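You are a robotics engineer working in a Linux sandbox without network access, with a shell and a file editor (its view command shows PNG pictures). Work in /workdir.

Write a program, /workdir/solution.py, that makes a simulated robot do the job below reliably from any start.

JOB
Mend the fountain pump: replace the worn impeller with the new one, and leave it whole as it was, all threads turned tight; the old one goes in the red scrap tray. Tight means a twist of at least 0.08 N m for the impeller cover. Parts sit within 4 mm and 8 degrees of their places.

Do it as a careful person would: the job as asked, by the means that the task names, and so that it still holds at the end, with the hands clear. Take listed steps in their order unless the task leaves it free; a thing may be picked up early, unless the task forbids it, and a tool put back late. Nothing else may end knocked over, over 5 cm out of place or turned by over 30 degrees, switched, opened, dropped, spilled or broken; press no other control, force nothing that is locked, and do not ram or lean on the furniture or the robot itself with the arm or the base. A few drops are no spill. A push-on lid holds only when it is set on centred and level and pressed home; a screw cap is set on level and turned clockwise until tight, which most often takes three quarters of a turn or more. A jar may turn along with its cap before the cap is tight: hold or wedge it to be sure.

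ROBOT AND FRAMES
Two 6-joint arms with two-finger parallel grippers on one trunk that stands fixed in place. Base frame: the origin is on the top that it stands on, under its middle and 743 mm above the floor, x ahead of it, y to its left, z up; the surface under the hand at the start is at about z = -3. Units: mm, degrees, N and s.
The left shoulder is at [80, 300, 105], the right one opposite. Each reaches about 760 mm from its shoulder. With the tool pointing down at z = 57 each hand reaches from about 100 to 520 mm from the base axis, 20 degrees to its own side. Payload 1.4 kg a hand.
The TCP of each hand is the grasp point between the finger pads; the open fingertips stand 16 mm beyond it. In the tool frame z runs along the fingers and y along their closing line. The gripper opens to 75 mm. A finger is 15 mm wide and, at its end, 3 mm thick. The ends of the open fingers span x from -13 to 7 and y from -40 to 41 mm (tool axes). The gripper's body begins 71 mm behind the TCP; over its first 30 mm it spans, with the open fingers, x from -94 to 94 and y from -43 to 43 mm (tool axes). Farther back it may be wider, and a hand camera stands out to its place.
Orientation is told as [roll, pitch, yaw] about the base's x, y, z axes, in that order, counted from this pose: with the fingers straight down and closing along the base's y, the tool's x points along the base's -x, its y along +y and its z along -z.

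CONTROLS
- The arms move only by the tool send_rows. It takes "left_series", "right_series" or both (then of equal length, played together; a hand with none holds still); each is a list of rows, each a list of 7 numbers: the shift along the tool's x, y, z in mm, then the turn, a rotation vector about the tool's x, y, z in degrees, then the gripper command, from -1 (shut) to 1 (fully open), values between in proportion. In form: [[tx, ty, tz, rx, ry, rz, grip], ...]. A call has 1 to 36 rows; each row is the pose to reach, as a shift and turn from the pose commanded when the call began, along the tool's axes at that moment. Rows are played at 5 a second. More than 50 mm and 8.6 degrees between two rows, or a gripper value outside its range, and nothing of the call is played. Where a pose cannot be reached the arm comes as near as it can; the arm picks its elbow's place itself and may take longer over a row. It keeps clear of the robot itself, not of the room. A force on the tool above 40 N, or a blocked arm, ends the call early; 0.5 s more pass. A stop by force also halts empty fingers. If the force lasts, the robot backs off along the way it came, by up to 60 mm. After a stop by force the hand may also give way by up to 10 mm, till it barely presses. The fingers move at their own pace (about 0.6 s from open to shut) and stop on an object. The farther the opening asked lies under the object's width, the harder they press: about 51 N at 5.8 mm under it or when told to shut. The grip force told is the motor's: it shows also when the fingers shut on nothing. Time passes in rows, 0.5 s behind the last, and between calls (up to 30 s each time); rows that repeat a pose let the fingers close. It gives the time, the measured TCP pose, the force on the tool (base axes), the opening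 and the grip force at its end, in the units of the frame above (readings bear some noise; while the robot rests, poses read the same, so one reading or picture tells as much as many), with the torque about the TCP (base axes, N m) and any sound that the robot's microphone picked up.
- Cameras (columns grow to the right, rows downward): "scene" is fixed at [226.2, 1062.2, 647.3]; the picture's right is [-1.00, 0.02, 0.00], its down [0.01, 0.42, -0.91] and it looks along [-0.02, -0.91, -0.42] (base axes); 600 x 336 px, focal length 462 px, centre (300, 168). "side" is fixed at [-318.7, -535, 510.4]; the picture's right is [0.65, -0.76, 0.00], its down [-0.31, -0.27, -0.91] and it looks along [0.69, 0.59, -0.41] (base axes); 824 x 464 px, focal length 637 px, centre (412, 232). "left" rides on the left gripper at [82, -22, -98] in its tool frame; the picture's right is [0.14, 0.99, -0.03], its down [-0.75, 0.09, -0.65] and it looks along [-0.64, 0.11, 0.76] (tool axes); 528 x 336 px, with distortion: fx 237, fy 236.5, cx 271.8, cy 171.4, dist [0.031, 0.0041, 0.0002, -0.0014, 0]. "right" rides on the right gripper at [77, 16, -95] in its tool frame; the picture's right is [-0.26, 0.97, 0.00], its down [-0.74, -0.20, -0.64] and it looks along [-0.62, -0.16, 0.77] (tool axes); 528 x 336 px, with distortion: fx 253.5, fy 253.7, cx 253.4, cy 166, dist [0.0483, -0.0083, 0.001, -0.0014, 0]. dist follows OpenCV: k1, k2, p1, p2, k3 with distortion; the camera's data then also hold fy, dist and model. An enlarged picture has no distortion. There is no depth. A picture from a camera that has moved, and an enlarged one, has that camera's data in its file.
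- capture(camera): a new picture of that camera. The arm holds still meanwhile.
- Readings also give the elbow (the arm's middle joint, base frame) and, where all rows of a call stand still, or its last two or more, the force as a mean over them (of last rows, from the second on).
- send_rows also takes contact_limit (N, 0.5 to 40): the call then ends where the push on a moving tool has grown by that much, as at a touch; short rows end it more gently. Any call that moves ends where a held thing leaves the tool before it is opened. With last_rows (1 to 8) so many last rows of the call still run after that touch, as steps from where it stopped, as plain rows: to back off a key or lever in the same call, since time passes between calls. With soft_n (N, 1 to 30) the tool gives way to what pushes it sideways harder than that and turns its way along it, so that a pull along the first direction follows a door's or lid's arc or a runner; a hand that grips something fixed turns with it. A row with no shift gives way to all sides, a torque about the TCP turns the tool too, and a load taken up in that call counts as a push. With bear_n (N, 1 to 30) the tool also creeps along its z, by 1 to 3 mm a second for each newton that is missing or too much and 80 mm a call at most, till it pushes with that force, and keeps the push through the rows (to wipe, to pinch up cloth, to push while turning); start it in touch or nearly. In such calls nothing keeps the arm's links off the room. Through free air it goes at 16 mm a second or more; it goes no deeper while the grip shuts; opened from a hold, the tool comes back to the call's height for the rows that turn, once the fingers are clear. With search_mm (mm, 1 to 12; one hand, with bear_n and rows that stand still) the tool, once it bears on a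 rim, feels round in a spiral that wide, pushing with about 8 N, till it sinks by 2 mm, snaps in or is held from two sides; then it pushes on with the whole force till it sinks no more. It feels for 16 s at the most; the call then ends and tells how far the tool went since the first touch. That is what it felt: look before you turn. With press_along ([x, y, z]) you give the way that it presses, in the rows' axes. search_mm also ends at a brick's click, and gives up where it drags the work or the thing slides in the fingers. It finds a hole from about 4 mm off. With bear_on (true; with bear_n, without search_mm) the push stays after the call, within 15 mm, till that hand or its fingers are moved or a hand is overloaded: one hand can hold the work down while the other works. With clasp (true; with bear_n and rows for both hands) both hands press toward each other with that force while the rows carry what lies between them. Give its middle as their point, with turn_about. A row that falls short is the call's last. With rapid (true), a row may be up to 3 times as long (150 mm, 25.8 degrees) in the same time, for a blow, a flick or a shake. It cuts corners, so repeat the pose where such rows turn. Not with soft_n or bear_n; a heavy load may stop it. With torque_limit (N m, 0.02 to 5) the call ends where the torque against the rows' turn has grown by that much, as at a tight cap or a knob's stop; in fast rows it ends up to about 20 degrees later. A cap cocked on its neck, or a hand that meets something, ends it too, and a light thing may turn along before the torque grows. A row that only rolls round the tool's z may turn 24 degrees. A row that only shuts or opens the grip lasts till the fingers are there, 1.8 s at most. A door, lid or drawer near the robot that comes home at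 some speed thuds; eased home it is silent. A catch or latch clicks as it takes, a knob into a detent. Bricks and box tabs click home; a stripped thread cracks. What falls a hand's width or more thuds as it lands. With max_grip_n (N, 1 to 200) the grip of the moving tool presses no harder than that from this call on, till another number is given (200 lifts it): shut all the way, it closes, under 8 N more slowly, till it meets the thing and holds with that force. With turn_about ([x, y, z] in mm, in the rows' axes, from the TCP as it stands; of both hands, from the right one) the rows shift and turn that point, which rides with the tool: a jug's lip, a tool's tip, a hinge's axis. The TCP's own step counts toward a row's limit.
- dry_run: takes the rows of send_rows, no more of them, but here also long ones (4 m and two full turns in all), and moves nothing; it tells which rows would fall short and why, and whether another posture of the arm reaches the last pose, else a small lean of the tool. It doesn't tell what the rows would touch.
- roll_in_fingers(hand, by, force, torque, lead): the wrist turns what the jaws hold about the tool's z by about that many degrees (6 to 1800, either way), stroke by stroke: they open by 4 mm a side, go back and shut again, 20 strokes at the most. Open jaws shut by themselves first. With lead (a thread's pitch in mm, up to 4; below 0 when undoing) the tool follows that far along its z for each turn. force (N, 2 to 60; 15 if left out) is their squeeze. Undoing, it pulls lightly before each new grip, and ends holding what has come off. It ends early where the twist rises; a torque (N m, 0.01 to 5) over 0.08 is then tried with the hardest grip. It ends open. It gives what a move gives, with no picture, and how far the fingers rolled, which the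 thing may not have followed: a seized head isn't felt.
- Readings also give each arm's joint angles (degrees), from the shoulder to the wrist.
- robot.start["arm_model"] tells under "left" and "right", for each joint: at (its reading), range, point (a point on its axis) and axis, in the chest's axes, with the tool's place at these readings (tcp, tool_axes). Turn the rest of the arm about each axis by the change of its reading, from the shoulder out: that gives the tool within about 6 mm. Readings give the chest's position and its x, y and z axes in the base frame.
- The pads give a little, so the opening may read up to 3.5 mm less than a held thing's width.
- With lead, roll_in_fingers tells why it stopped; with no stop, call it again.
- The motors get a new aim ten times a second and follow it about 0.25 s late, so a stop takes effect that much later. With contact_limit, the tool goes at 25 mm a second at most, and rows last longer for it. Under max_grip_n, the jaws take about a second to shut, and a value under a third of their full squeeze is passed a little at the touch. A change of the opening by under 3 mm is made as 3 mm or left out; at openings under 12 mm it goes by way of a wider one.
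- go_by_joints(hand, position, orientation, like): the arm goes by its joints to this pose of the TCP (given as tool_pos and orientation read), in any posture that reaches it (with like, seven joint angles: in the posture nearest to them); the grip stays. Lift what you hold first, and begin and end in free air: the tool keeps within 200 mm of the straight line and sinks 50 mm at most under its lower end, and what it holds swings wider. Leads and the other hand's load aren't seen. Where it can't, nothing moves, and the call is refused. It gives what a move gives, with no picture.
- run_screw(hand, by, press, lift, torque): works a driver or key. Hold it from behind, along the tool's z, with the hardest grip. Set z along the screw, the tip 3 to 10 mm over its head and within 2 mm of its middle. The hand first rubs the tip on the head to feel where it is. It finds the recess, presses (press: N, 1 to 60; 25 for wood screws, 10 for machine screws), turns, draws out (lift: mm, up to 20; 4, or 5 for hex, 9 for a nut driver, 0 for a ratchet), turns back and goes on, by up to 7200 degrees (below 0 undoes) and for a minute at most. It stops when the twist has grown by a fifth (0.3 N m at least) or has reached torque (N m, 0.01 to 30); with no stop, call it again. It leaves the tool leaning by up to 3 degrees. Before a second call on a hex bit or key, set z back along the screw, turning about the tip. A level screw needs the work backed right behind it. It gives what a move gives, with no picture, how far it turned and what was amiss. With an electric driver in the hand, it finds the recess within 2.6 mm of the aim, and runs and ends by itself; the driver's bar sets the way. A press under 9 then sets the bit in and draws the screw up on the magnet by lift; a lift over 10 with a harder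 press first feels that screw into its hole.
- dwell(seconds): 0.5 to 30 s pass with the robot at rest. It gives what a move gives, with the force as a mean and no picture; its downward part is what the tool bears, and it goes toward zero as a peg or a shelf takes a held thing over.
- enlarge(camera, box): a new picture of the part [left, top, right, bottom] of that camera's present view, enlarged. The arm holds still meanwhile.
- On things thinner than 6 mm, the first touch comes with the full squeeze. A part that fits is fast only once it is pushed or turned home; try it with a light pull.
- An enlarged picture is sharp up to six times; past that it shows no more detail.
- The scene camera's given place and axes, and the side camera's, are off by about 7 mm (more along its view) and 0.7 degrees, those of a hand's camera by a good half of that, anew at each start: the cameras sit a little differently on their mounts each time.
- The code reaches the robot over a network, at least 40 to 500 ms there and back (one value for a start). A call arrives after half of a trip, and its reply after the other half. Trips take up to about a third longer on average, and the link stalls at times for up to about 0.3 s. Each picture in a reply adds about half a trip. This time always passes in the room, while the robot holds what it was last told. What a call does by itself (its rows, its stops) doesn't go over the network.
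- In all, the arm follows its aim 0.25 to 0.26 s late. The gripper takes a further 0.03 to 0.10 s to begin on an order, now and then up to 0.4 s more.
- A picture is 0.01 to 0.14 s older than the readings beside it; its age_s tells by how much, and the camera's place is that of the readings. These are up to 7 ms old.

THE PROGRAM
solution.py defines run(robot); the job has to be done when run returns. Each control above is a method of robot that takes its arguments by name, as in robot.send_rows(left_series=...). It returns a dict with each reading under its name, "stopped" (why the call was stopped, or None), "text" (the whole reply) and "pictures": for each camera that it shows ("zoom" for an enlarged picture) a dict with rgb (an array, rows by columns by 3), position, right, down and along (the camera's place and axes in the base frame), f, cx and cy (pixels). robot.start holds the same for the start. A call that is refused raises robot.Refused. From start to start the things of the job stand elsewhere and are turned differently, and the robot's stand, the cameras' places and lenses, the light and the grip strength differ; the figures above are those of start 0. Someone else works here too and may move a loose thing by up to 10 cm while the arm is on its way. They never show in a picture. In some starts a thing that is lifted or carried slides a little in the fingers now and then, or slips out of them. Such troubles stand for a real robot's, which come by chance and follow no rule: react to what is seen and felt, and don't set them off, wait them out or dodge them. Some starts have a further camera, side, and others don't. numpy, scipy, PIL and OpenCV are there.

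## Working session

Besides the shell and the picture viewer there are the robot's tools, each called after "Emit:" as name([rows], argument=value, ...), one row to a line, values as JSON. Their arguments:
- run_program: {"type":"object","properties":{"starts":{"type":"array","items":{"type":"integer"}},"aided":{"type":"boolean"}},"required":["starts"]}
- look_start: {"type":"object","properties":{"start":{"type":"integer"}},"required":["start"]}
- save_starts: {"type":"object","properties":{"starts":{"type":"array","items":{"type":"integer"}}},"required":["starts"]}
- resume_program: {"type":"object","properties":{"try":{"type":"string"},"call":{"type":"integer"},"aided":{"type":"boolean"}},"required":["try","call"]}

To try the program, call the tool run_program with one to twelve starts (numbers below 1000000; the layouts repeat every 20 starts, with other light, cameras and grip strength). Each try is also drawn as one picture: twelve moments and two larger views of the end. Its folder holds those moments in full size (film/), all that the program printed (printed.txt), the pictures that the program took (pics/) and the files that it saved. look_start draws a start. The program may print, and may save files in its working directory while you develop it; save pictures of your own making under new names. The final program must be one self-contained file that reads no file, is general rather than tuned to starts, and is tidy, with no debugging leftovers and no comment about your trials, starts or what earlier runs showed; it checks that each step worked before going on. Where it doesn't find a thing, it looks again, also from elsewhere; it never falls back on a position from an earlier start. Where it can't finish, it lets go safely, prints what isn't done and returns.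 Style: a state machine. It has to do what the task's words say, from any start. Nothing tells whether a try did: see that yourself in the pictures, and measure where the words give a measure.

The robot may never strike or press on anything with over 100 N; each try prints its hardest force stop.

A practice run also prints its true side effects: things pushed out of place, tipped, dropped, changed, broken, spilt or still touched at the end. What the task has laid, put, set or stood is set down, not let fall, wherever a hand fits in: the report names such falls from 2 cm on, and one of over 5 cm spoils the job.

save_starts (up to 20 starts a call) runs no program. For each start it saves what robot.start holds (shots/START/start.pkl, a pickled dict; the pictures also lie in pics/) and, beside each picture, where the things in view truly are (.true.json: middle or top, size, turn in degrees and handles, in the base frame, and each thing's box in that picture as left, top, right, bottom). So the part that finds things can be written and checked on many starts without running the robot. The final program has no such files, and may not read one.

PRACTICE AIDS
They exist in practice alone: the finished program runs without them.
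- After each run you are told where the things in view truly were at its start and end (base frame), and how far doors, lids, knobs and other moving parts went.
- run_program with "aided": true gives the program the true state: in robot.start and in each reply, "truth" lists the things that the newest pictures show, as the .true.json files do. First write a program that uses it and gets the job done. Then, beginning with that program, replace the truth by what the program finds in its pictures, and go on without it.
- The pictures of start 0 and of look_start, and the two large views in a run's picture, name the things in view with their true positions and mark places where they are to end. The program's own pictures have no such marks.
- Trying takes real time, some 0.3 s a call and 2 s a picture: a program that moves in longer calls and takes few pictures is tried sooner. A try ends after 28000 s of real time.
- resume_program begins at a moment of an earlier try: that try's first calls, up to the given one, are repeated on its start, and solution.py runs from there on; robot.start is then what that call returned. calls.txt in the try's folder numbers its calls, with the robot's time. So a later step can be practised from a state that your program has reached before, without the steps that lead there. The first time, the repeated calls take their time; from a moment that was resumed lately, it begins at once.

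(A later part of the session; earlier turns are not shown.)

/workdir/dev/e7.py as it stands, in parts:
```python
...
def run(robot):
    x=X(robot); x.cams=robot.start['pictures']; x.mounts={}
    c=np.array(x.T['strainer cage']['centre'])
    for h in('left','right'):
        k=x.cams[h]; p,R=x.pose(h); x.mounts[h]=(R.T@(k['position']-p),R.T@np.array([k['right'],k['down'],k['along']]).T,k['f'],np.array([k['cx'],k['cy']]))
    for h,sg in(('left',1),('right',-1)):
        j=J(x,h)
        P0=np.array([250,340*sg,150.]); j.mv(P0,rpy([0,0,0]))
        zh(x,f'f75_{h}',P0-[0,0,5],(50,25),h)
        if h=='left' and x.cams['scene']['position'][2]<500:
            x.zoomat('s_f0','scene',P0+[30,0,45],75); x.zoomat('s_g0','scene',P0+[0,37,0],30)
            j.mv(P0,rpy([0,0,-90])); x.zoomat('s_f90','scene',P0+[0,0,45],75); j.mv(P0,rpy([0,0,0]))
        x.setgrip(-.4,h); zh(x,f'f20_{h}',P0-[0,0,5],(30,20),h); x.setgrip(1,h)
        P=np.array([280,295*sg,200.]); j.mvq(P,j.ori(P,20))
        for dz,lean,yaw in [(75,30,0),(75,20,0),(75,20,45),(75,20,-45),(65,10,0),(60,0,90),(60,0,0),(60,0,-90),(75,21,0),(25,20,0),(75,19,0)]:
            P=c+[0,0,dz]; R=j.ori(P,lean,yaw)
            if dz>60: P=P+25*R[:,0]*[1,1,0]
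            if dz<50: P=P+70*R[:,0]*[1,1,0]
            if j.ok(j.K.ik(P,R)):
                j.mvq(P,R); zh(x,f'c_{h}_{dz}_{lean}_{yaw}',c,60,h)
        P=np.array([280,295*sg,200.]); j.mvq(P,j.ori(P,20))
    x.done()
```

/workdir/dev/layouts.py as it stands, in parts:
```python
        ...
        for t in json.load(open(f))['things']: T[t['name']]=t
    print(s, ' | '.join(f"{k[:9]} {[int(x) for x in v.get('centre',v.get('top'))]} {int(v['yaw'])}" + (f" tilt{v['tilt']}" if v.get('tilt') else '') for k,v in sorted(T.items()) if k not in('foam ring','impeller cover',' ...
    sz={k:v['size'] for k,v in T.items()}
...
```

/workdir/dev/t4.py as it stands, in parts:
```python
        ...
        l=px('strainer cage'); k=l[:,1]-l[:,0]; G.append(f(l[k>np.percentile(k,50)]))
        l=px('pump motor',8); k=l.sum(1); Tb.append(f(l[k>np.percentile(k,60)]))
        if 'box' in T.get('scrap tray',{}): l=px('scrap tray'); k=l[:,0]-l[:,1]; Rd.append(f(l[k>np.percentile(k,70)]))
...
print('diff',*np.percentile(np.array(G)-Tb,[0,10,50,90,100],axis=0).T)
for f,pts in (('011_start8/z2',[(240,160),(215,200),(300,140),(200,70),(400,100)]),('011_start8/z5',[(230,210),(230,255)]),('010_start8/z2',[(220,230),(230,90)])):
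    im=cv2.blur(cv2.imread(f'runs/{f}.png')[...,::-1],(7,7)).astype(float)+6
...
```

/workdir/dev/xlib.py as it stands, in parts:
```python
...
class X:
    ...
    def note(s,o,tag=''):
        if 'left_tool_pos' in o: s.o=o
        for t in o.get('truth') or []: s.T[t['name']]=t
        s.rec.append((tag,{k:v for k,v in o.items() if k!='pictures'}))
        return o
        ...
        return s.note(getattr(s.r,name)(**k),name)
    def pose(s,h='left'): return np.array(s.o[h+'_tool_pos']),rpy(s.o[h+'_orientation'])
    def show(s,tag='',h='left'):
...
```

```bash
cd /workdir; mkdir -p src; cat > src/a_head.py <<'E'
"""Replace the worn impeller of the fountain pump.

The pump is a stack on one upright shaft: impeller, bush, screw cover (which
carries the foam ring) and push-on strainer cage.  The arms are soft and lie
off their readings, so each part, and each part in the fingers, is measured in
the hand's own camera by fitting a model of its edges.  Units: mm and degrees.
"""
from dataclasses import dataclass, field
from functools import cached_property

import cv2
import numpy as np
from scipy.spatial import ConvexHull
from scipy.spatial.transform import Rotation

# ---------------------------------------------------------------- geometry

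UP = np.array([0.0, 0.0, 1.0])
FINGERS_DOWN = np.diag([-1.0, 1.0, -1.0])


def norm(v):
    return np.linalg.norm(v, axis=-1)


def unit(v):
    return v / norm(v)[..., None]


def turn(vector):
    """The rotation matrix of a rotation vector."""
    return cv2.Rodrigues(np.radians(np.asarray(vector, float)))[0]


def turn_vector(matrix):
    return Rotation.from_matrix(matrix).as_rotvec(degrees=True)


def angle_between(a, b):
    return np.degrees(np.arctan2(norm(np.cross(a, b)), a @ b))


def swing(a, b):
    """The shortest rotation that takes direction a to direction b."""
    axis = np.cross(a, b)
    return turn(axis / max(norm(axis), 1e-12) * angle_between(a, b))


def heading(v):
    return np.degrees(np.arctan2(v[1], v[0]))


def wrap(angle, period=360):
    return (angle + period / 2) % period - period / 2


@dataclass
class Pose:
    p: np.ndarray
    R: np.ndarray = field(default_factory=lambda: np.eye(3))

    def __post_init__(self):
        self.p = np.asarray(self.p, float)

    def __matmul__(self, other):
        return Pose(self.at(other.p), self.R @ other.R)

    @property
    def axis(self):
        return self.R[:, 2]

    @property
    def inverse(self):
        return Pose(-self.R.T @ self.p, self.R.T)

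    def at(self, points):
        return np.asarray(points, float) @ self.R.T + self.p

    def shifted(self, shift):
        return Pose(self.p + shift, self.R)

    def raised(self, height):
        return self.shifted(height * self.axis)

    def turned(self, rotation, about):
        return Pose(about + rotation @ (self.p - about), rotation @ self.R)


E
cat > src/b_shape.py <<'E'
# ------------------------------------------------------------- edge models

class Shape:
    """The edges of a thing, in its own frame with z along its axis.

    rings: (radius, z) circles; drums: (radius, z0, z1) solid cylinders;
    lines: pairs of points; blocks: corners of convex solids that hide edges;
    paint: a colour's name and the drum that has that colour.
    """

    def __init__(self, width, rings=(), drums=(), lines=(), blocks=(), paint=None, period=0):
        self.width, self.rings, self.drums, self.lines = width, rings, drums, list(lines)
        self.paint, self.period = paint, period
        self.blocks = [np.unique(ConvexHull(b).equations.round(6), axis=0) for b in blocks]

    def hides(self, points, eye, margin=-0.15):
        """Which of the points lie behind a solid, seen from the eye."""
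        sight = eye - points + 1e-9
        hidden = np.zeros(len(points), bool)
        flat, run = points[:, :2], sight[:, :2]
        nearest = -(flat * run).sum(1) / (run ** 2).sum(1)
        for radius, z0, z1 in self.drums:
            ends = (np.array([[z0 - margin], [z1 + margin]]) - points[:, 2]) / sight[:, 2]
            enter, leave = np.maximum(ends.min(0), 0), np.minimum(ends.max(0), 1)
            passing = norm(flat + np.clip(nearest, enter, leave)[:, None] * run)
            hidden |= (leave > enter) & (passing < radius + margin)
        for planes in self.blocks:
            rate = sight @ planes[:, :3].T
            crossing = (margin - points @ planes[:, :3].T - planes[:, 3]) / rate
            hidden |= np.where(rate < 0, crossing, 0).max(1) < np.where(rate > 0, crossing, 1).min(1)
        return hidden

    def outline(self, eye, step):
        """Points on the edges that the eye sees, their tangents and edge numbers."""
        points, tangents, lines = [], [], []
        for radius, z in self.rings:
            a = np.linspace(0, 2 * np.pi, max(8, int(2 * np.pi * radius / step)), endpoint=False)
            points.append(np.c_[radius * np.cos(a), radius * np.sin(a), np.full_like(a, z)])
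            tangents.append(np.c_[-np.sin(a), np.cos(a), 0 * a])
        for radius, z0, z1 in self.drums:
            half = np.arccos(min(1, radius / (norm(eye[:2]) + 1e-9)))
            for a in np.arctan2(eye[1], eye[0]) + np.array([half, -half]):
                x, y = radius * np.cos(a), radius * np.sin(a)
                lines.append(((x, y, z0), (x, y, z1)))
        for start, end in np.array(lines + self.lines, float):
            count = max(1, round(norm(end - start) / step))
            points.append(start + (np.arange(count)[:, None] + 0.5) / count * (end - start))
            tangents.append(np.tile(unit(end - start), (count, 1)))
        numbers = np.repeat(np.arange(len(points)), [len(p) for p in points])
        points, tangents = np.vstack(points), np.vstack(tangents)
        seen = ~self.hides(points, eye)
        return points[seen], tangents[seen], numbers[seen]

    def paint_points(self):
        radius, z0, z1 = self.paint[1]
        a = np.arange(16) * np.pi / 8
        z = np.where(np.arange(16) % 2, 0.8 * z0 + 0.2 * z1, z1)
        return np.c_[0.8 * radius * np.cos(a), 0.8 * radius * np.sin(a), z]


def box_corners(xs, ys, zs):
    return np.array([(x, y, z) for x in xs for y in ys for z in zs], float)


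E
cat > src/d_view.py <<'E'
# ------------------------------------------------------------------ vision

# Ranges of log(green / red) and log(green / blue) for each colour.
COLOURS = {
    "green": ((0.24, 3.0), (0.0, 3.0)),
    "blue": ((0.3, 3.0), (-3.0, -0.15)),
    "orange": ((-3.0, -0.5), (0.35, 3.0)),
    "red": ((-3.0, -0.45), (-3.0, 0.6)),
}
DIRECTIONS = 12


@dataclass
class Fit:
    pose: Pose
    quality: float      # the share of the model's edges that the picture shows
    shown: np.ndarray   # that share, edge by edge


class View:
    """A picture without distortion, with its camera."""

    def __init__(self, rgb, camera, focal, centre, blind=None):
        self.rgb, self.camera, self.focal, self.centre = rgb, camera, focal, np.asarray(centre)
        self.blind = blind or (lambda points: np.zeros(len(points), bool))
        self.size = np.array(rgb.shape[1::-1])

    @classmethod
    def of(cls, picture):
        axes = np.array([picture["right"], picture["down"], picture["along"]]).T
        camera = Pose(picture["position"], Rotation.from_matrix(axes).as_matrix())
        return cls(picture["rgb"], camera, picture["f"], (picture["cx"] - 0.5, picture["cy"] - 0.5))

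    def reduced(self, scale):
        if scale >= 1:
            return self
        rgb = cv2.resize(self.rgb, None, fx=scale, fy=scale, interpolation=cv2.INTER_AREA)
        return View(rgb, self.camera, self.focal * scale, (self.centre + 0.5) * scale - 0.5, self.blind)

    def project(self, points):
        local = (points - self.camera.p) @ self.camera.R
        return self.centre + self.focal * local[..., :2] / np.maximum(local[..., 2:], 1)

    def rays(self, pixels):
        flat = (np.asarray(pixels) - self.centre) / self.focal
        return unit(np.concatenate([flat, np.ones_like(flat[..., :1])], -1) @ self.camera.R.T)

    def scale_at(self, point):
        """Pixels per millimetre."""
        return self.focal / max((point - self.camera.p) @ self.camera.axis, 1)

    def contains(self, pixels, margin=2):
        return ((pixels > margin) & (pixels < self.size - 1 - margin)).all(-1)

    @cached_property
    def smooth(self):
        return cv2.GaussianBlur(self.rgb.astype(np.float32), (0, 0), 0.9)

    @cached_property
    def colour_maps(self):
        log = np.log(self.smooth + 6)
        ratios = log[..., 1] - log[..., 0], log[..., 1] - log[..., 2]
        return {name: np.prod([np.clip(np.minimum(r - low, high - r) / 0.15 + 0.5, 0, 1)
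                               for r, (low, high) in zip(ratios, ranges)], axis=0)
                for name, ranges in COLOURS.items()}

    @cached_property
    def edge_maps(self):
        """For each direction, how clearly an edge runs across it at each pixel (0 to 1)."""
        level = 8 * (self.smooth.mean(2, keepdims=True) + 25)
        gx, gy = cv2.Sobel(self.smooth, -1, 1, 0) / level, cv2.Sobel(self.smooth, -1, 0, 1) / level
        xx, xy, yy = (gx * gx).sum(2), (gx * gy).sum(2), (gy * gy).sum(2)
        power = xx + yy + 1e-9
        crest = power / cv2.dilate(power, np.ones((3, 3)))
        strength = np.sqrt(crest) * power / (power + 0.03 ** 2)
        maps = []
        for a in np.arange(DIRECTIONS) * np.pi / DIRECTIONS:
            c, s = float(np.cos(a)), float(np.sin(a))
            maps.append(strength * ((c * c * xx + 2 * c * s * xy + s * s * yy) / power) ** 4)
        return np.array(maps)

    def edges(self, shape, pose, step):
        """The model's visible edge points, their pixels, normals there and edge numbers."""
        points, tangents, numbers = shape.outline(pose.inverse.at(self.camera.p), step)
        points = pose.at(points)
        pixels = self.project(points)
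        along = unit(self.project(points + 0.1 * tangents @ pose.R.T) - pixels + 1e-9)
        return points, pixels, np.c_[along[:, 1], -along[:, 0]], numbers

    def match(self, shape, R, places):
        """How well the shape, turned by R, suits the picture at each of some close places."""
        middle = places.mean(0)
        points, _, normals, _ = self.edges(shape, Pose(middle, R), shape.width / 11)
        seen = ~self.blind(points)
        if seen.mean() < 0.4:
            return np.zeros(len(places))

        def look_up(maps, layers, spots):
            pixels = self.project(places[:, None] + (spots - middle))
            u, v = np.clip(np.rint(pixels), 0, self.size - 1).astype(int).transpose(2, 0, 1)
            return np.where(self.contains(pixels, 0), maps[layers, v, u], 0.15).mean(1)

        layers = np.rint(np.arctan2(normals[:, 1], normals[:, 0]) * DIRECTIONS / np.pi).astype(int)
        score = look_up(self.edge_maps, layers[seen] % DIRECTIONS, points[seen])
        if shape.paint:
            spots = Pose(middle, R).at(shape.paint_points())
            score *= np.minimum(look_up(self.colour_maps[shape.paint[0]][None], 0, spots) / 0.6, 1)
        return score

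    def nearest_edges(self, pixels, normals, reach):
        """The way along each normal to the likeliest edge, and that edge's weight."""
        ways = np.arange(-reach - 1, reach + 1.01, 0.5)
        spots = pixels[:, None] + ways[:, None] * normals[:, None]
        beside = 1.5 * np.c_[-normals[:, 1], normals[:, 0]][:, None]
        profile = sum(cv2.remap(self.smooth, (spots + k * beside).astype(np.float32), None,
                                cv2.INTER_LINEAR, borderMode=cv2.BORDER_REPLICATE) for k in (-1, 0, 1)) / 3
        slope = norm(profile[:, 2:] - profile[:, :-2])
        before, here, after = slope[:, :-2], slope[:, 1:-1], slope[:, 2:]
        ways, contrast = ways[2:-2], here / (profile[:, 2:-2].mean(2) + 25)
        peaks = (here >= after) & (here > before)
        merit = peaks * np.minimum(contrast, 0.12) * np.exp(-0.5 * (ways / (0.6 * reach)) ** 2)
        best = np.arange(len(pixels)), merit.argmax(1)
        bend = np.minimum((before - 2 * here + after)[best], -1e-6)
        offsets = ways[best[1]] + 0.25 * (before - after)[best] / bend
        return peaks[best] * offsets, peaks[best] * np.clip((contrast[best] - 0.012) / 0.035, 0, 1)

    def refine(self, shape, pose, prior, spread):
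        """Draw the model onto the picture's edges; spread says how far to trust the prior."""
        stiffness = np.diag(np.array(spread, float) ** -2)
        scale = self.scale_at(pose.p)
        widest = max(2.5, shape.width * scale / 25)
        for reach in np.geomspace(widest, 2, 6):
            points, pixels, normals, numbers = self.edges(shape, pose, max(3 / scale, shape.width / 60))
            seen = self.contains(pixels) & ~self.blind(points)
            if seen.mean() < 0.3:
                return Fit(pose, 0.0, np.zeros(numbers.max() + 1))
            points, pixels, normals = points[seen], pixels[seen], normals[seen]
            offsets, clear = self.nearest_edges(pixels, normals, reach)
            local = (points - self.camera.p) @ self.camera.R
            pull = np.c_[normals, -(normals * local[:, :2]).sum(1) / local[:, 2]]
            pull = self.focal / local[:, 2:] * pull @ self.camera.R.T
            slopes = np.c_[pull, np.radians(np.cross(points - pose.p, pull))]
            strayed = np.r_[pose.p - prior.p, turn_vector(swing(prior.axis, pose.axis))]
            step = np.zeros(6)
            for tolerance in reach * np.array([0.6, 0.45, 0.35, 0.3]):
                weights = clear / (1 + ((offsets - slopes @ step) / tolerance) ** 2) ** 2 / reach ** 2
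                step = np.linalg.solve(slopes.T @ (slopes * weights[:, None]) + stiffness,
                                       slopes.T @ (weights * offsets) - stiffness @ strayed)
            pose = Pose(pose.p + step[:3], turn(step[3:]) @ pose.R)
        agree = clear * np.exp(-0.5 * ((offsets - slopes @ step) / 0.8) ** 2)
        counts = np.bincount(numbers[seen], minlength=numbers.max() + 1)
        shown = np.bincount(numbers[seen], agree, len(counts)) / np.maximum(counts, 1)
        return Fit(pose, agree.mean() * min(1, seen.mean() / 0.6), shown)

    def locate(self, shape, guess, reach, tilt=1.5, depth=None):
        """Fit the shape within some reach of a guess whose axis is good to about tilt."""
        depth = reach if depth is None else depth
        coarse = self.reduced(40 / (shape.width * self.scale_at(guess.p)))
        across = 1.3 / coarse.scale_at(guess.p)
        along = 0.04 * norm(guess.p - self.camera.p)
        grid = np.meshgrid(*(np.arange(-(far // pace), far // pace + 1) * pace
                             for far, pace in ((reach, across), (reach, across), (depth, along))))
        frame = swing(self.camera.axis, unit(guess.p - self.camera.p)) @ self.camera.R
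        places = guess.p + np.reshape(grid, (3, -1)).T @ frame.T
        leans = [(0, 0, 0)]
        if tilt > 2:
            leans += [1.2 * tilt * turn(UP * a)[0] for a in range(0, 360, 60)]
        trials = []
        for lean in leans:
            for spin in np.arange(0, shape.period or 1, 10):
                R = guess.R @ turn(lean) @ turn(UP * spin)
                scores = coarse.match(shape, R, places)
                for _ in range(3):
                    best = scores.argmax()
                    trials.append((scores[best], Pose(places[best], R)))
                    scores[norm(places - places[best]) < 0.9 * along] = -1
        trials.sort(key=lambda trial: -trial[0])
        spread = (2 * max(reach, depth),) * 3 + (tilt, tilt, 10)
        return max((self.refine(shape, pose, guess, spread) for _, pose in trials[:5]),
                   key=lambda fit: fit.quality)


E
cat > dev/calib.py <<'E'
import pickle,sys,glob; sys.path.insert(0,'/workdir/dev')
for f in ('a_head','b_shape','d_view'): exec(open(f'/workdir/src/{f}.py').read())
from plot import *
from scipy.optimize import least_squares
from scipy.spatial import cKDTree
np.set_printoptions(precision=2,suppress=True,linewidth=160)
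def load(f):
    d=pickle.load(open(f,'rb')); v=View.of(d); v.d=d; v.name=f[5:-4]; return v
def tool(v,h='left'):
    o=v.d['read']; return Pose(o[h+'_tool_pos'],Rotation.from_euler('xyz',o[h+'_orientation'],degrees=True).as_matrix()@FINGERS_DOWN)
def draw(v,items,size=(500,400),step=None,txt=''):
    px=[v.edges(sh,pose,step or sh.width/25)[1] for sh,pose in items]; a=np.vstack(px); a=a[v.contains(a,-20)]
    if len(a)==0: a=np.array([[0,0],v.size])
    c=(a.min(0)+a.max(0))/2; k=min(np.array(size)/(a.max(0)-a.min(0)+30)); o=np.array(size)/2-k*c
    im=cv2.warpAffine(v.rgb[...,::-1],np.c_[np.eye(2)*k,o],size,flags=cv2.INTER_CUBIC); im=(255*np.clip(im/np.percentile(im,99.5),0,1)**.7).astype(np.uint8)
    for p,col in zip(px,[(0,0,255),(0,255,255),(255,0,255),(255,255,0)]):
        for u in p: cv2.circle(im,tuple(int(round(a*16)) for a in np.clip(u*k+o,-50,2000)),12,col,-1,cv2.LINE_AA,4)
    cv2.putText(im,txt,(4,14),0,.45,(0,255,255),1,cv2.LINE_AA)
    return im
def calibrate(build,par,free,views,poses,priors=None,reaches=(4,3,2.5,2),psig=3):
    par=dict(par); p0=np.array([par[k] for k in free],float)
    for reach in reaches:
        H=np.eye(len(free))/psig**2; g=(p0-[par[k] for k in free])/psig**2; back=[]; st=[]
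        for i,(v,pose) in enumerate(zip(views,poses)):
            sh=build(v,**par); sc=v.scale_at(pose.p); P,px,n,G=v.edges(sh,pose,2.5/sc); k=v.contains(px)&~v.blind(P); P,px,n,G=P[k],px[k],n[k],G[k]
            off,w=v.nearest_edges(px,n,reach); st.append(np.mean(w*np.exp(-.5*(off/.8)**2))); w=w/(1+(off/(.5*reach))**2)**2/4
            def dist(sh,pose):
                sh.hides=lambda p,e:np.zeros(len(p),bool)
                _,q,m,GG=v.edges(sh,pose,.5/sc); j=cKDTree(np.c_[q,GG*1e3]).query(np.c_[px,G*1e3])[1]
                return ((q[j]-px)*m[j]).sum(1)*np.sign((m[j]*n).sum(1))
            d0=dist(build(v,**par),pose)
            A=np.array([(dist(build(v,**{**par,k:par[k]+.1}),pose)-d0)/.1 for k in free]).T
            B=np.array([(dist(build(v,**par),Pose(pose.p+e[:3],turn(e[3:])@pose.R))-d0)/.1 for e in np.eye(6)*.1]).T
            pr,sg=priors[i]; S=np.diag(np.array(sg,float)**-2); e=np.r_[pose.p-pr.p,turn_vector(pose.R@pr.R.T)]
            Hb=np.linalg.inv(B.T@(B*w[:,None])+S); C=A.T@(B*w[:,None]); gb=B.T@(w*off)-S@e
            H+=A.T@(A*w[:,None])-C@Hb@C.T; g+=A.T@(w*off)-C@Hb@gb; back.append((Hb,gb,C))
        d=np.linalg.solve(H,g)
        for k,x in zip(free,d): par[k]+=x
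        for i,(Hb,gb,C) in enumerate(back):
            e=Hb@(gb-C.T@d); poses[i]=Pose(poses[i].p+e[:3],turn(e[3:])@poses[i].R)
    print({k:(round(float(par[k]),2),round(float(s),2)) for k,s in zip(free,np.sqrt(np.diag(np.linalg.inv(H))))},'q',np.percentile(st,[0,25,50,100]))
    return par
E
cat > dev/c_finger.py <<'E'
from calib import *
def build(v,xf=4,xb=-4,t0=2.3,zo=15,sf=5,sb=-21,t1=7):
    w=v.d['read'][v.h+'_grip_width']/2; L=[];B=[]
    for s in(1,-1):
        a,b,c,d,e,f=[(x,s*(w+y),z) for x,y,z in[(xf,0,16),(xb,0,16),(xf,t0,zo),(xf+sf,t1,-6),(xb+sb,0,-6),(xf+sf,0,-6)]]
        L+=[(a,b),(b,e),(c,d),(a,(xf,s*(w+2),16))]
        B.append([a,b,c,d,e,f,(xb+sb,s*(w+t1),-6),(xb,s*(w+t0),zo)])
    return Shape(30,lines=L,blocks=B)
V=[];PO=[];PR=[]
for f in sorted(glob.glob('runs/013*/f75*.pkl')):
    v=load(f); v.h=f.split('_')[-1][:-4]; t=tool(v,v.h); fit=v.locate(build(v),t,8,.5,12); V.append(v); PO.append(fit.pose); PR.append((t,(3,3,3,.3,.3,.3)))
par=dict(xf=4,xb=-4,t0=2.3,zo=15,sf=5,sb=-21,t1=7)
par=calibrate(build,par,['xb','t0','sf','sb','t1'],V,PO,PR,reaches=(8,8,6,5,4,3,3,2.5,2,2))
for v,p,(t,_) in zip(V,PO,PR): e=t.inverse@p; print(v.name,e.p,turn_vector(e.R),t.inverse.at(v.camera.p))
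grid([draw(v,[(build(v,**par),p)],(700,330)) for v,p in list(zip(V,PO))[::3]],2)
E
python3 dev/c_finger.py
```

```text
{'xb': (-7.04, 0.16), 't0': (3.21, 0.06), 'sf': (0.52, 0.23), 'sb': (-18.76, 0.23), 't1': (6.48, 0.16)} q [0.85 0.88 0.89 0.92]
013_start13/f75_left [ 2.37  2.27 -5.29] [-0.07 -0.    0.05] [ 82.76 -11.3  -95.59]
013_start13/f75_right [ 5.45 -2.98  0.66] [-0.03  0.08 -0.08] [ 83.57  20.24 -95.5 ]
013_start17/f75_left [-0.41  4.09  0.23] [-0.3   0.    0.01] [ 81.8  -19.1  -95.82]
013_start17/f75_right [ 2.05  1.25 -6.16] [ 0.14  0.01 -0.04] [ 88.69  17.89 -97.98]
013_start2/f75_left [ 2.12 -2.54 -0.15] [ 0.01 -0.03  0.13] [ 80.38 -21.34 -94.02]
013_start2/f75_right [-3.15 -1.98 -1.97] [ 0.03 -0.04  0.01] [ 78.79  10.53 -92.75]
013_start27/f75_left [-1.45  0.63  0.29] [ 0.05 -0.14  0.02] [ 84.31 -15.42 -97.67]
013_start27/f75_right [ 2.25  2.24 -3.06] [ 0.17  0.08 -0.26] [ 83.55  22.38 -98.  ]
013_start4/f75_left [5.73 0.08 2.1 ] [-0.29  0.11  0.29] [ 77.2  -18.13 -95.33]
013_start4/f75_right [ 0.86 -3.3   2.83] [-0.15 -0.01  0.1 ] [ 84.58  13.6  -95.45]
```

View /workdir/pics/m.png

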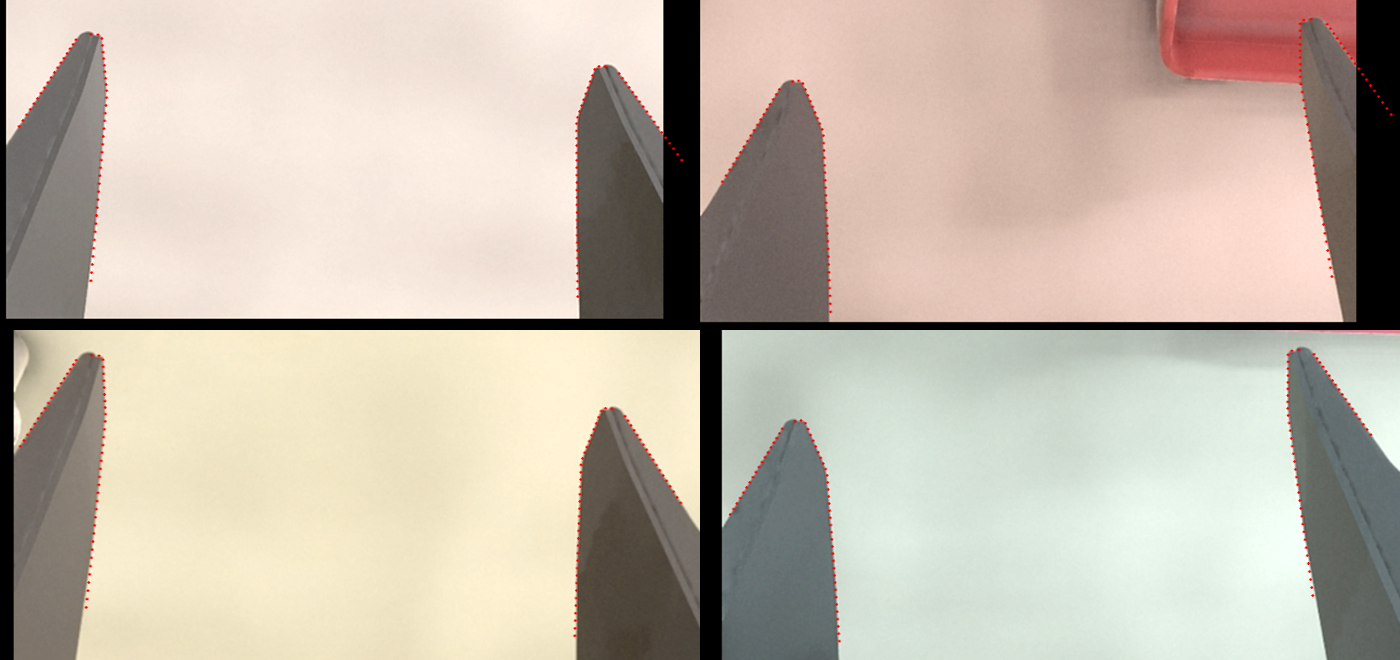

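```bash
cd /workdir; cat > dev/c_cage.py <<'E'
from calib import *
import time
def fingers(w,m=0):
    return Shape(30,blocks=[[(x,s*(w/2+y),z) for z,xs,t in((16,(6.5,-4.5),3),(-70,(6.5,-78),30)) for x in xs for y in(0,t)] for s in(1,-1)])
def build(v=None,r=29,top=66,a=10,b=29,c=36,d=62):
    return Shape(58,rings=[(r,z) for z in(0,top,a,b,c,d)],drums=[(r,0,top)],paint=('green',(r,0,top)))
if __name__=='__main__':
    V=[];PO=[];PR=[]
    s0=Shape(58,rings=[(29,0),(29,66)],drums=[(29,0,66)],paint=('green',(29,0,66)))
    t0=time.time()
    for f in sorted(glob.glob('runs/013*/c_*.pkl'),key=lambda f:(f.split('/')[1],pickle.load(open(f,'rb'))['read']['t'])):
        v=load(f); v.h=f.split('/')[-1].split('_')[1]; t=v.d['T']['strainer cage']; v.true=Pose([*t['centre'][:2],t['foot_top_z'][0]])
        ti=tool(v,v.h).inverse; F=fingers(75); v.blind=lambda P,ti=ti,v=v:F.hides(ti.at(P),ti.at(v.camera.p),3)
        fit=v.locate(s0,v.true,25,3,30); V.append(v); PO.append(fit.pose); PR.append((v.true,(50,50,50,5,5,5)))
    print((time.time()-t0)/len(V))
    par=dict(r=29,top=66,a=10,b=29,c=36,d=62)
    par=calibrate(build,par,['top','a','b','c','d'],V,PO,PR,reaches=(4,3,2.5,2))
    for v,p in zip(V,PO):
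        c=v.true.p; A=turn(-UP*heading(c-[60,300 if v.h=='left' else -300,0]))
        if 'start13' in v.name or 'start4' in v.name or 'start17' in v.name: print(v.name.ljust(32),A@(p.at([0,0,35])-c-[0,0,35]),np.degrees(A@p.axis)[:2])
    grid([draw(v,[(build(v,**par),p)],(350,380)) for v,p in list(zip(V,PO))[::16][:4]],4)
E
python3 dev/c_cage.py
```

```text
0.3053576222966226
{'top': (66.83, 0.04), 'a': (11.87, 0.04), 'b': (29.76, 0.04), 'c': (36.91, 0.04), 'd': (63.27, 0.05)} q [0.36 0.65 0.68 0.77]
013_start13/c_left_75_30_0       [-1.87  2.84  3.87] [0.69 0.34]
013_start13/c_left_75_20_0       [-2.19  4.23  4.48] [0.8  0.49]
013_start13/c_left_75_20_45      [-3.25  0.78  4.34] [0.81 0.8 ]
013_start13/c_left_75_20_-45     [1.01 4.47 4.57] [0.3  0.41]
013_start13/c_left_65_10_0       [-1.16  2.8   4.8 ] [0.77 0.39]
013_start13/c_left_60_0_90       [-3.    0.08  5.46] [0.51 1.34]
013_start13/c_left_60_0_-90      [3.23 1.32 5.55] [0.42 0.28]
013_start13/c_left_75_21_0       [-1.51  4.31  4.47] [0.61 0.49]
013_start13/c_left_25_20_0       [-0.07  4.15  3.54] [1.34 0.51]
013_start13/c_left_75_19_0       [-2.08  2.58  4.73] [0.8  0.54]
013_start13/c_right_75_30_0      [5.59 6.43 6.97] [-2.86 -2.2 ]
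013_start13/c_right_75_20_0      [4.49 4.97 5.73] [-2.7  -2.02]
013_start13/c_right_75_20_45     [5.82 2.14 4.43] [-1.92 -1.34]
013_start13/c_right_75_20_-45    [5.48 9.45 5.58] [-3.61 -1.83]
013_start13/c_right_65_10_0      [3.44 4.13 4.18] [-2.62 -1.66]
013_start13/c_right_75_21_0      [4.61 3.33 6.53] [-2.87 -1.85]
013_start13/c_right_25_20_0      [4.45 1.56 6.77] [-1.61 -2.2 ]
013_start13/c_right_75_19_0      [4.46 4.85 5.24] [-2.6  -2.01]
013_start17/c_left_75_30_0       [7.62 4.25 0.81] [-0.06 -1.06]
013_start17/c_left_75_20_0       [ 6.95  3.73 -0.21] [ 0.26 -0.47]
013_start17/c_left_75_20_45      [ 0.83  3.52 -0.47] [1.16 0.14]
013_start17/c_left_75_20_-45     [11.81 -0.17  0.6 ] [-1.16 -0.07]
013_start17/c_left_65_10_0       [ 6.39  2.41 -0.86] [ 0.29 -0.13]
013_start17/c_left_60_0_90       [-3.91  0.24 -1.14] [0.41 1.37]
013_start17/c_left_60_0_0        [ 4.92  2.55 -1.46] [0.38 0.77]
013_start17/c_left_60_0_-90      [10.01 -6.16 -1.36] [-0.39  0.74]
013_start17/c_left_75_21_0       [7.36 4.93 0.03] [ 0.11 -0.65]
013_start17/c_left_25_20_0       [ 8.44  0.98 -1.33] [ 1.03 -0.  ]
013_start17/c_left_75_19_0       [ 6.77  3.88 -0.6 ] [ 0.3  -0.61]
013_start17/c_right_75_30_0      [10.08 16.62 19.09] [-3.79 -2.14]
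013_start17/c_right_75_20_0      [10.44 15.62 17.36] [-4.15 -2.27]
013_start17/c_right_75_20_45     [ 9.75 13.11 16.3 ] [-3.95 -1.87]
013_start17/c_right_75_20_-45    [11.67 18.94 15.67] [-4.32 -2.38]
013_start17/c_right_65_10_0      [10.93 15.48 15.05] [-4.18 -2.28]
013_start17/c_right_75_21_0      [10.46 15.35 18.61] [-4.36 -2.21]
013_start17/c_right_25_20_0      [13.45 12.31 16.24] [ 0.56 -1.05]
013_start17/c_right_75_19_0      [10.5  18.15 17.17] [-4.09 -2.32]
013_start4/c_left_75_30_0        [ -7.67   4.39 -10.52] [2.55 2.47]
013_start4/c_left_75_20_0        [-10.1    5.49  -8.01] [2.99 2.21]
013_start4/c_left_75_20_45       [-9.    6.43 -7.68] [2.6  1.76]
013_start4/c_left_75_20_-45      [-9.97  5.17 -6.76] [2.83 3.  ]
013_start4/c_left_65_10_0        [-10.64   6.01  -5.76] [2.96 1.89]
013_start4/c_left_60_0_90        [-5.61  3.68 -2.66] [2.72 2.55]
013_start4/c_left_60_0_0         [-10.92   4.86  -1.98] [2.6 2. ]
013_start4/c_left_60_0_-90       [-9.9  12.19 -4.55] [2.56 1.4 ]
013_start4/c_left_75_21_0        [-9.92  6.3  -8.54] [2.86 2.44]
013_start4/c_left_25_20_0        [ -6.99   8.31 -10.35] [1.64 2.45]
013_start4/c_left_75_19_0        [-10.15   4.79  -8.07] [3.08 2.36]
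013_start4/c_right_75_30_0       [-1.15 -3.23 -3.95] [ 0.96 -2.75]
013_start4/c_right_75_20_0       [-2.74 -5.85 -3.82] [ 1.36 -2.22]
013_start4/c_right_75_20_45      [-3.99 -3.34 -3.09] [ 2.47 -1.77]
013_start4/c_right_75_20_-45     [-3.27 -7.53 -3.33] [-0.03 -1.51]
013_start4/c_right_75_21_0       [-2.59 -6.25 -2.66] [ 1.2  -2.27]
013_start4/c_right_25_20_0       [ -0.61 -10.61  -5.5 ] [ 2.34 -2.34]
013_start4/c_right_75_19_0       [-2.96 -5.16 -3.69] [ 1.35 -1.97]
```

View /workdir/pics/m.png

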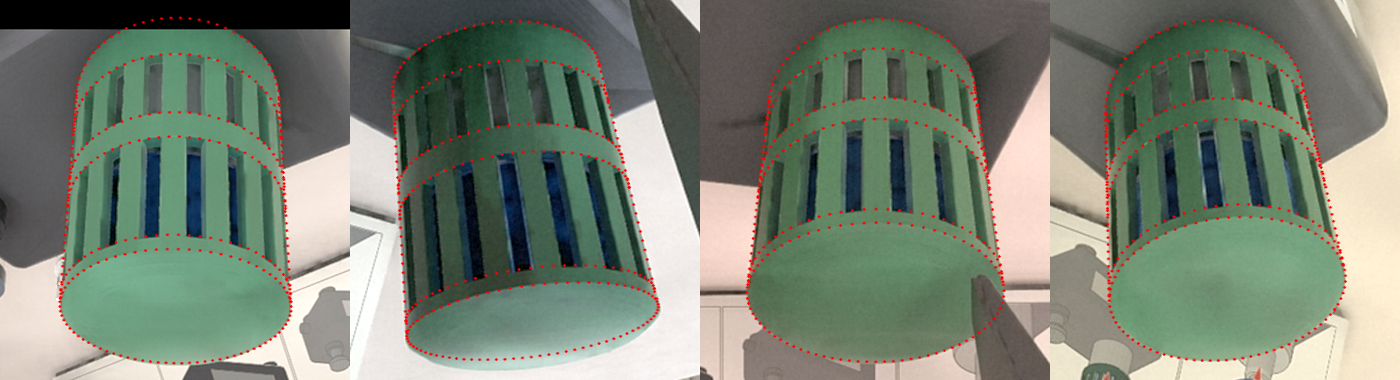

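```bash
cd /workdir
cat > dev/c_parts.py <<'E'
from c_cage import *
def prep(f,name,dz=0):
    v=load('runs/'+f.replace('/','_start8/')+'.pkl'); t=v.d['T'][name]; p=np.array([*t['centre'][:2],t['foot_top_z'][0]+dz],float)
    if name=='pump motor': p=np.array([297,4,62.])
    v.hand=v.size[0]==528; R=turn(UP*t['yaw'])
    if v.hand:
        ti=tool(v).inverse; F=fingers(v.d['read']['left_grip_width']); v.blind=lambda P:F.hides(ti.at(P),ti.at(v.camera.p),2)
        A=turn(UP*heading(p-[60,300,0])); v.g=Pose(p+A@[-3.3,-10,7.5],swing(UP,unit(A@[-.02,.037,1]))@R)
    else: v.g=Pose(p,R)
    return v
def cover(v=None,r=24.3,h=33.5,r2=22.8,h2=36,rf=22,hf=60,ri=12.5,rs=9.5,rb=7,hs=57):
    return Shape(49,rings=[(r,0),(r,h),(rf,h2),(rf,hf),(ri,hf)],drums=[(r,0,h),(rf,h2,hf)],paint=('blue',(rf,h2,hf)))
def bush(v=None,r=8,h=13,ri=3.7):
    return Shape(16,rings=[(r,0),(r,h),(ri,h)],drums=[(r,0,h)],paint=('orange',(r,0,h)))
def imp(v=None,rr=10.3,r=16.5,d0=35,d1=37.5,h=50,t=.9,hub=5,hole=2,rv=16.5):
    L=[];B=[]
    for a in range(0,360,60):
        T=turn(UP*a).T
        for s in(t,-t): L+=[np.array([(hub,s,h),(rv,s,h)])@T,np.array([(rv,s,d1),(rv,s,h)])@T]
        B.append(box_corners((0,rv),(-t,t),(d1,h))@T)
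    return Shape(33,rings=[(rr,0),(r,d0),(r,d1),(hole,h)],drums=[(rr,0,31),(r,d0,d1)],lines=L,blocks=B,period=60)
def well(v=None,ro=20.5,ri=17.5,h=3,rw=11.5,zw=-1,rs=1.5,zs=26,zt=28):
    return Shape(41,rings=[(ro,0),(ro,h),(ri,h),(rw,zw)],drums=[(rs,0,zs)])
def go(build,free,files,reach=8,over={}):
    import inspect
    par={k:p.default for k,p in inspect.signature(build).parameters.items() if k!='v'}; par.update(over)
    V=[prep(*f) for f in files]; PO=[v.locate(build(**par),v.g,reach if v.hand else 20,.7,reach).pose for v in V]
    PR=[(Pose(v.g.p,swing(p.axis,v.g.axis)@p.R),(2,2,2,.5,.5,10) if v.hand else (8,8,8,.6,.6,10)) for v,p in zip(V,PO)]
    par=calibrate(build,par,free,V,PO,PR,reaches=(6,5,4,3,2.5,2))
    for v,p in zip(V,PO): print('  ',v.name,p.p-v.g.p,turn_vector(p.R@v.g.R.T))
    return [draw(v,[(build(v,**par),p)],(380,380)) for v,p in zip(V,PO)][:2]
if __name__=='__main__':
    C='impeller cover';B='shaft bushing';N='new impeller';W='worn impeller';M='pump motor'
    ims=go(cover,['r','h','h2','rf','hf','ri'],[('010/z2',C),('008/s_8',C),('010/s_2',C),('008/h_8',C),('008/h_7',C),('008/s_7',C)])
    ims+=go(bush,['r','h','ri'],[('011/z2',B),('009/s_7',B),('011/s_2',B),('011/h_6',B),('011/z5',B)])
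    ims+=go(imp,['rr','r','d0','d1','t','hole','rv'],[('012/n0',N),('012/n50',N),('012/z1',W),('012/t_n',N)])
    ims+=go(well,['ro','ri','h','rw','zw','rs'],[('012/z3',M),('012/s_3',M),('012/z2',M)],4)
    grid(ims,4)
E
python3 dev/c_parts.py
```

```text
{'r': (24.5, 0.09), 'h': (32.8, 0.13), 'h2': (35.83, 0.14), 'rf': (22.38, 0.08), 'hf': (59.83, 0.22), 'ri': (13.68, 0.06)} q [0.7  0.71 0.75 0.8 ]
   010_start8/z2 [-1.21 -4.21 -0.37] [-0.49  0.87 12.47]
   008_start8/s_8 [0.22 4.73 7.3 ] [-0.47  0.05 -0.39]
   010_start8/s_2 [0.25 4.47 7.6 ] [-0.71  0.25 -1.35]
   008_start8/h_8 [-1.24 -3.97  0.45] [-0.04  0.88 26.48]
   008_start8/h_7 [-1.21 -4.1   0.01] [0.01 0.24 9.49]
   008_start8/s_7 [0.21 4.76 7.32] [-0.48  0.02  0.13]
{'r': (7.96, 0.03), 'h': (12.97, 0.07), 'ri': (3.48, 0.06)} q [0.71 0.86 0.87 0.94]
   011_start8/z2 [-0.84 -1.84 -0.33] [-0.11 -0.04  1.18]
   009_start8/s_7 [-1.08  5.93  7.95] [-0.37  0.28 -0.01]
   011_start8/s_2 [0.21 4.63 7.13] [-0.26  0.07  0.08]
   011_start8/h_6 [ 0.28  3.88 -1.94] [-0.01  0.03  0.11]
   011_start8/z5 [-0.81 -1.23  0.77] [ 0.06 -0.19 -4.32]
{'rr': (10.56, 0.05), 'r': (16.59, 0.07), 'd0': (35.47, 0.1), 'd1': (38.04, 0.1), 't': (0.96, 0.02), 'hole': (1.95, 0.08), 'rv': (16.47, 0.07)} q [0.7  0.73 0.75 0.84]
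   012_start8/n0 [ 0.58 -4.98 -2.56] [-0.34 -0.36  0.08]
   012_start8/n50 [ 3.25 -8.7  -3.13] [-0.29 -0.25  0.3 ]
   012_start8/z1 [-2.28 -6.59  1.99] [-0.71  0.25 -0.2 ]
   012_start8/t_n [ 1.86  8.02 -0.5 ] [ 0.56 -0.24 -0.24]
{'ro': (20.56, 0.1), 'ri': (18.1, 0.09), 'h': (2.98, 0.05), 'rw': (11.38, 0.06), 'zw': (-0.99, 0.05), 'rs': (1.54, 0.02)} q [0.49 0.55 0.61 0.64]
   012_start8/z3 [-1.2  -3.39  1.42] [-0.51  0.14  5.18]
   012_start8/s_3 [-0.16  4.76  8.3 ] [-0.39  0.28 -0.16]
   012_start8/z2 [-0.16 -3.99  1.27] [-0.46 -0.15 -8.42]
```

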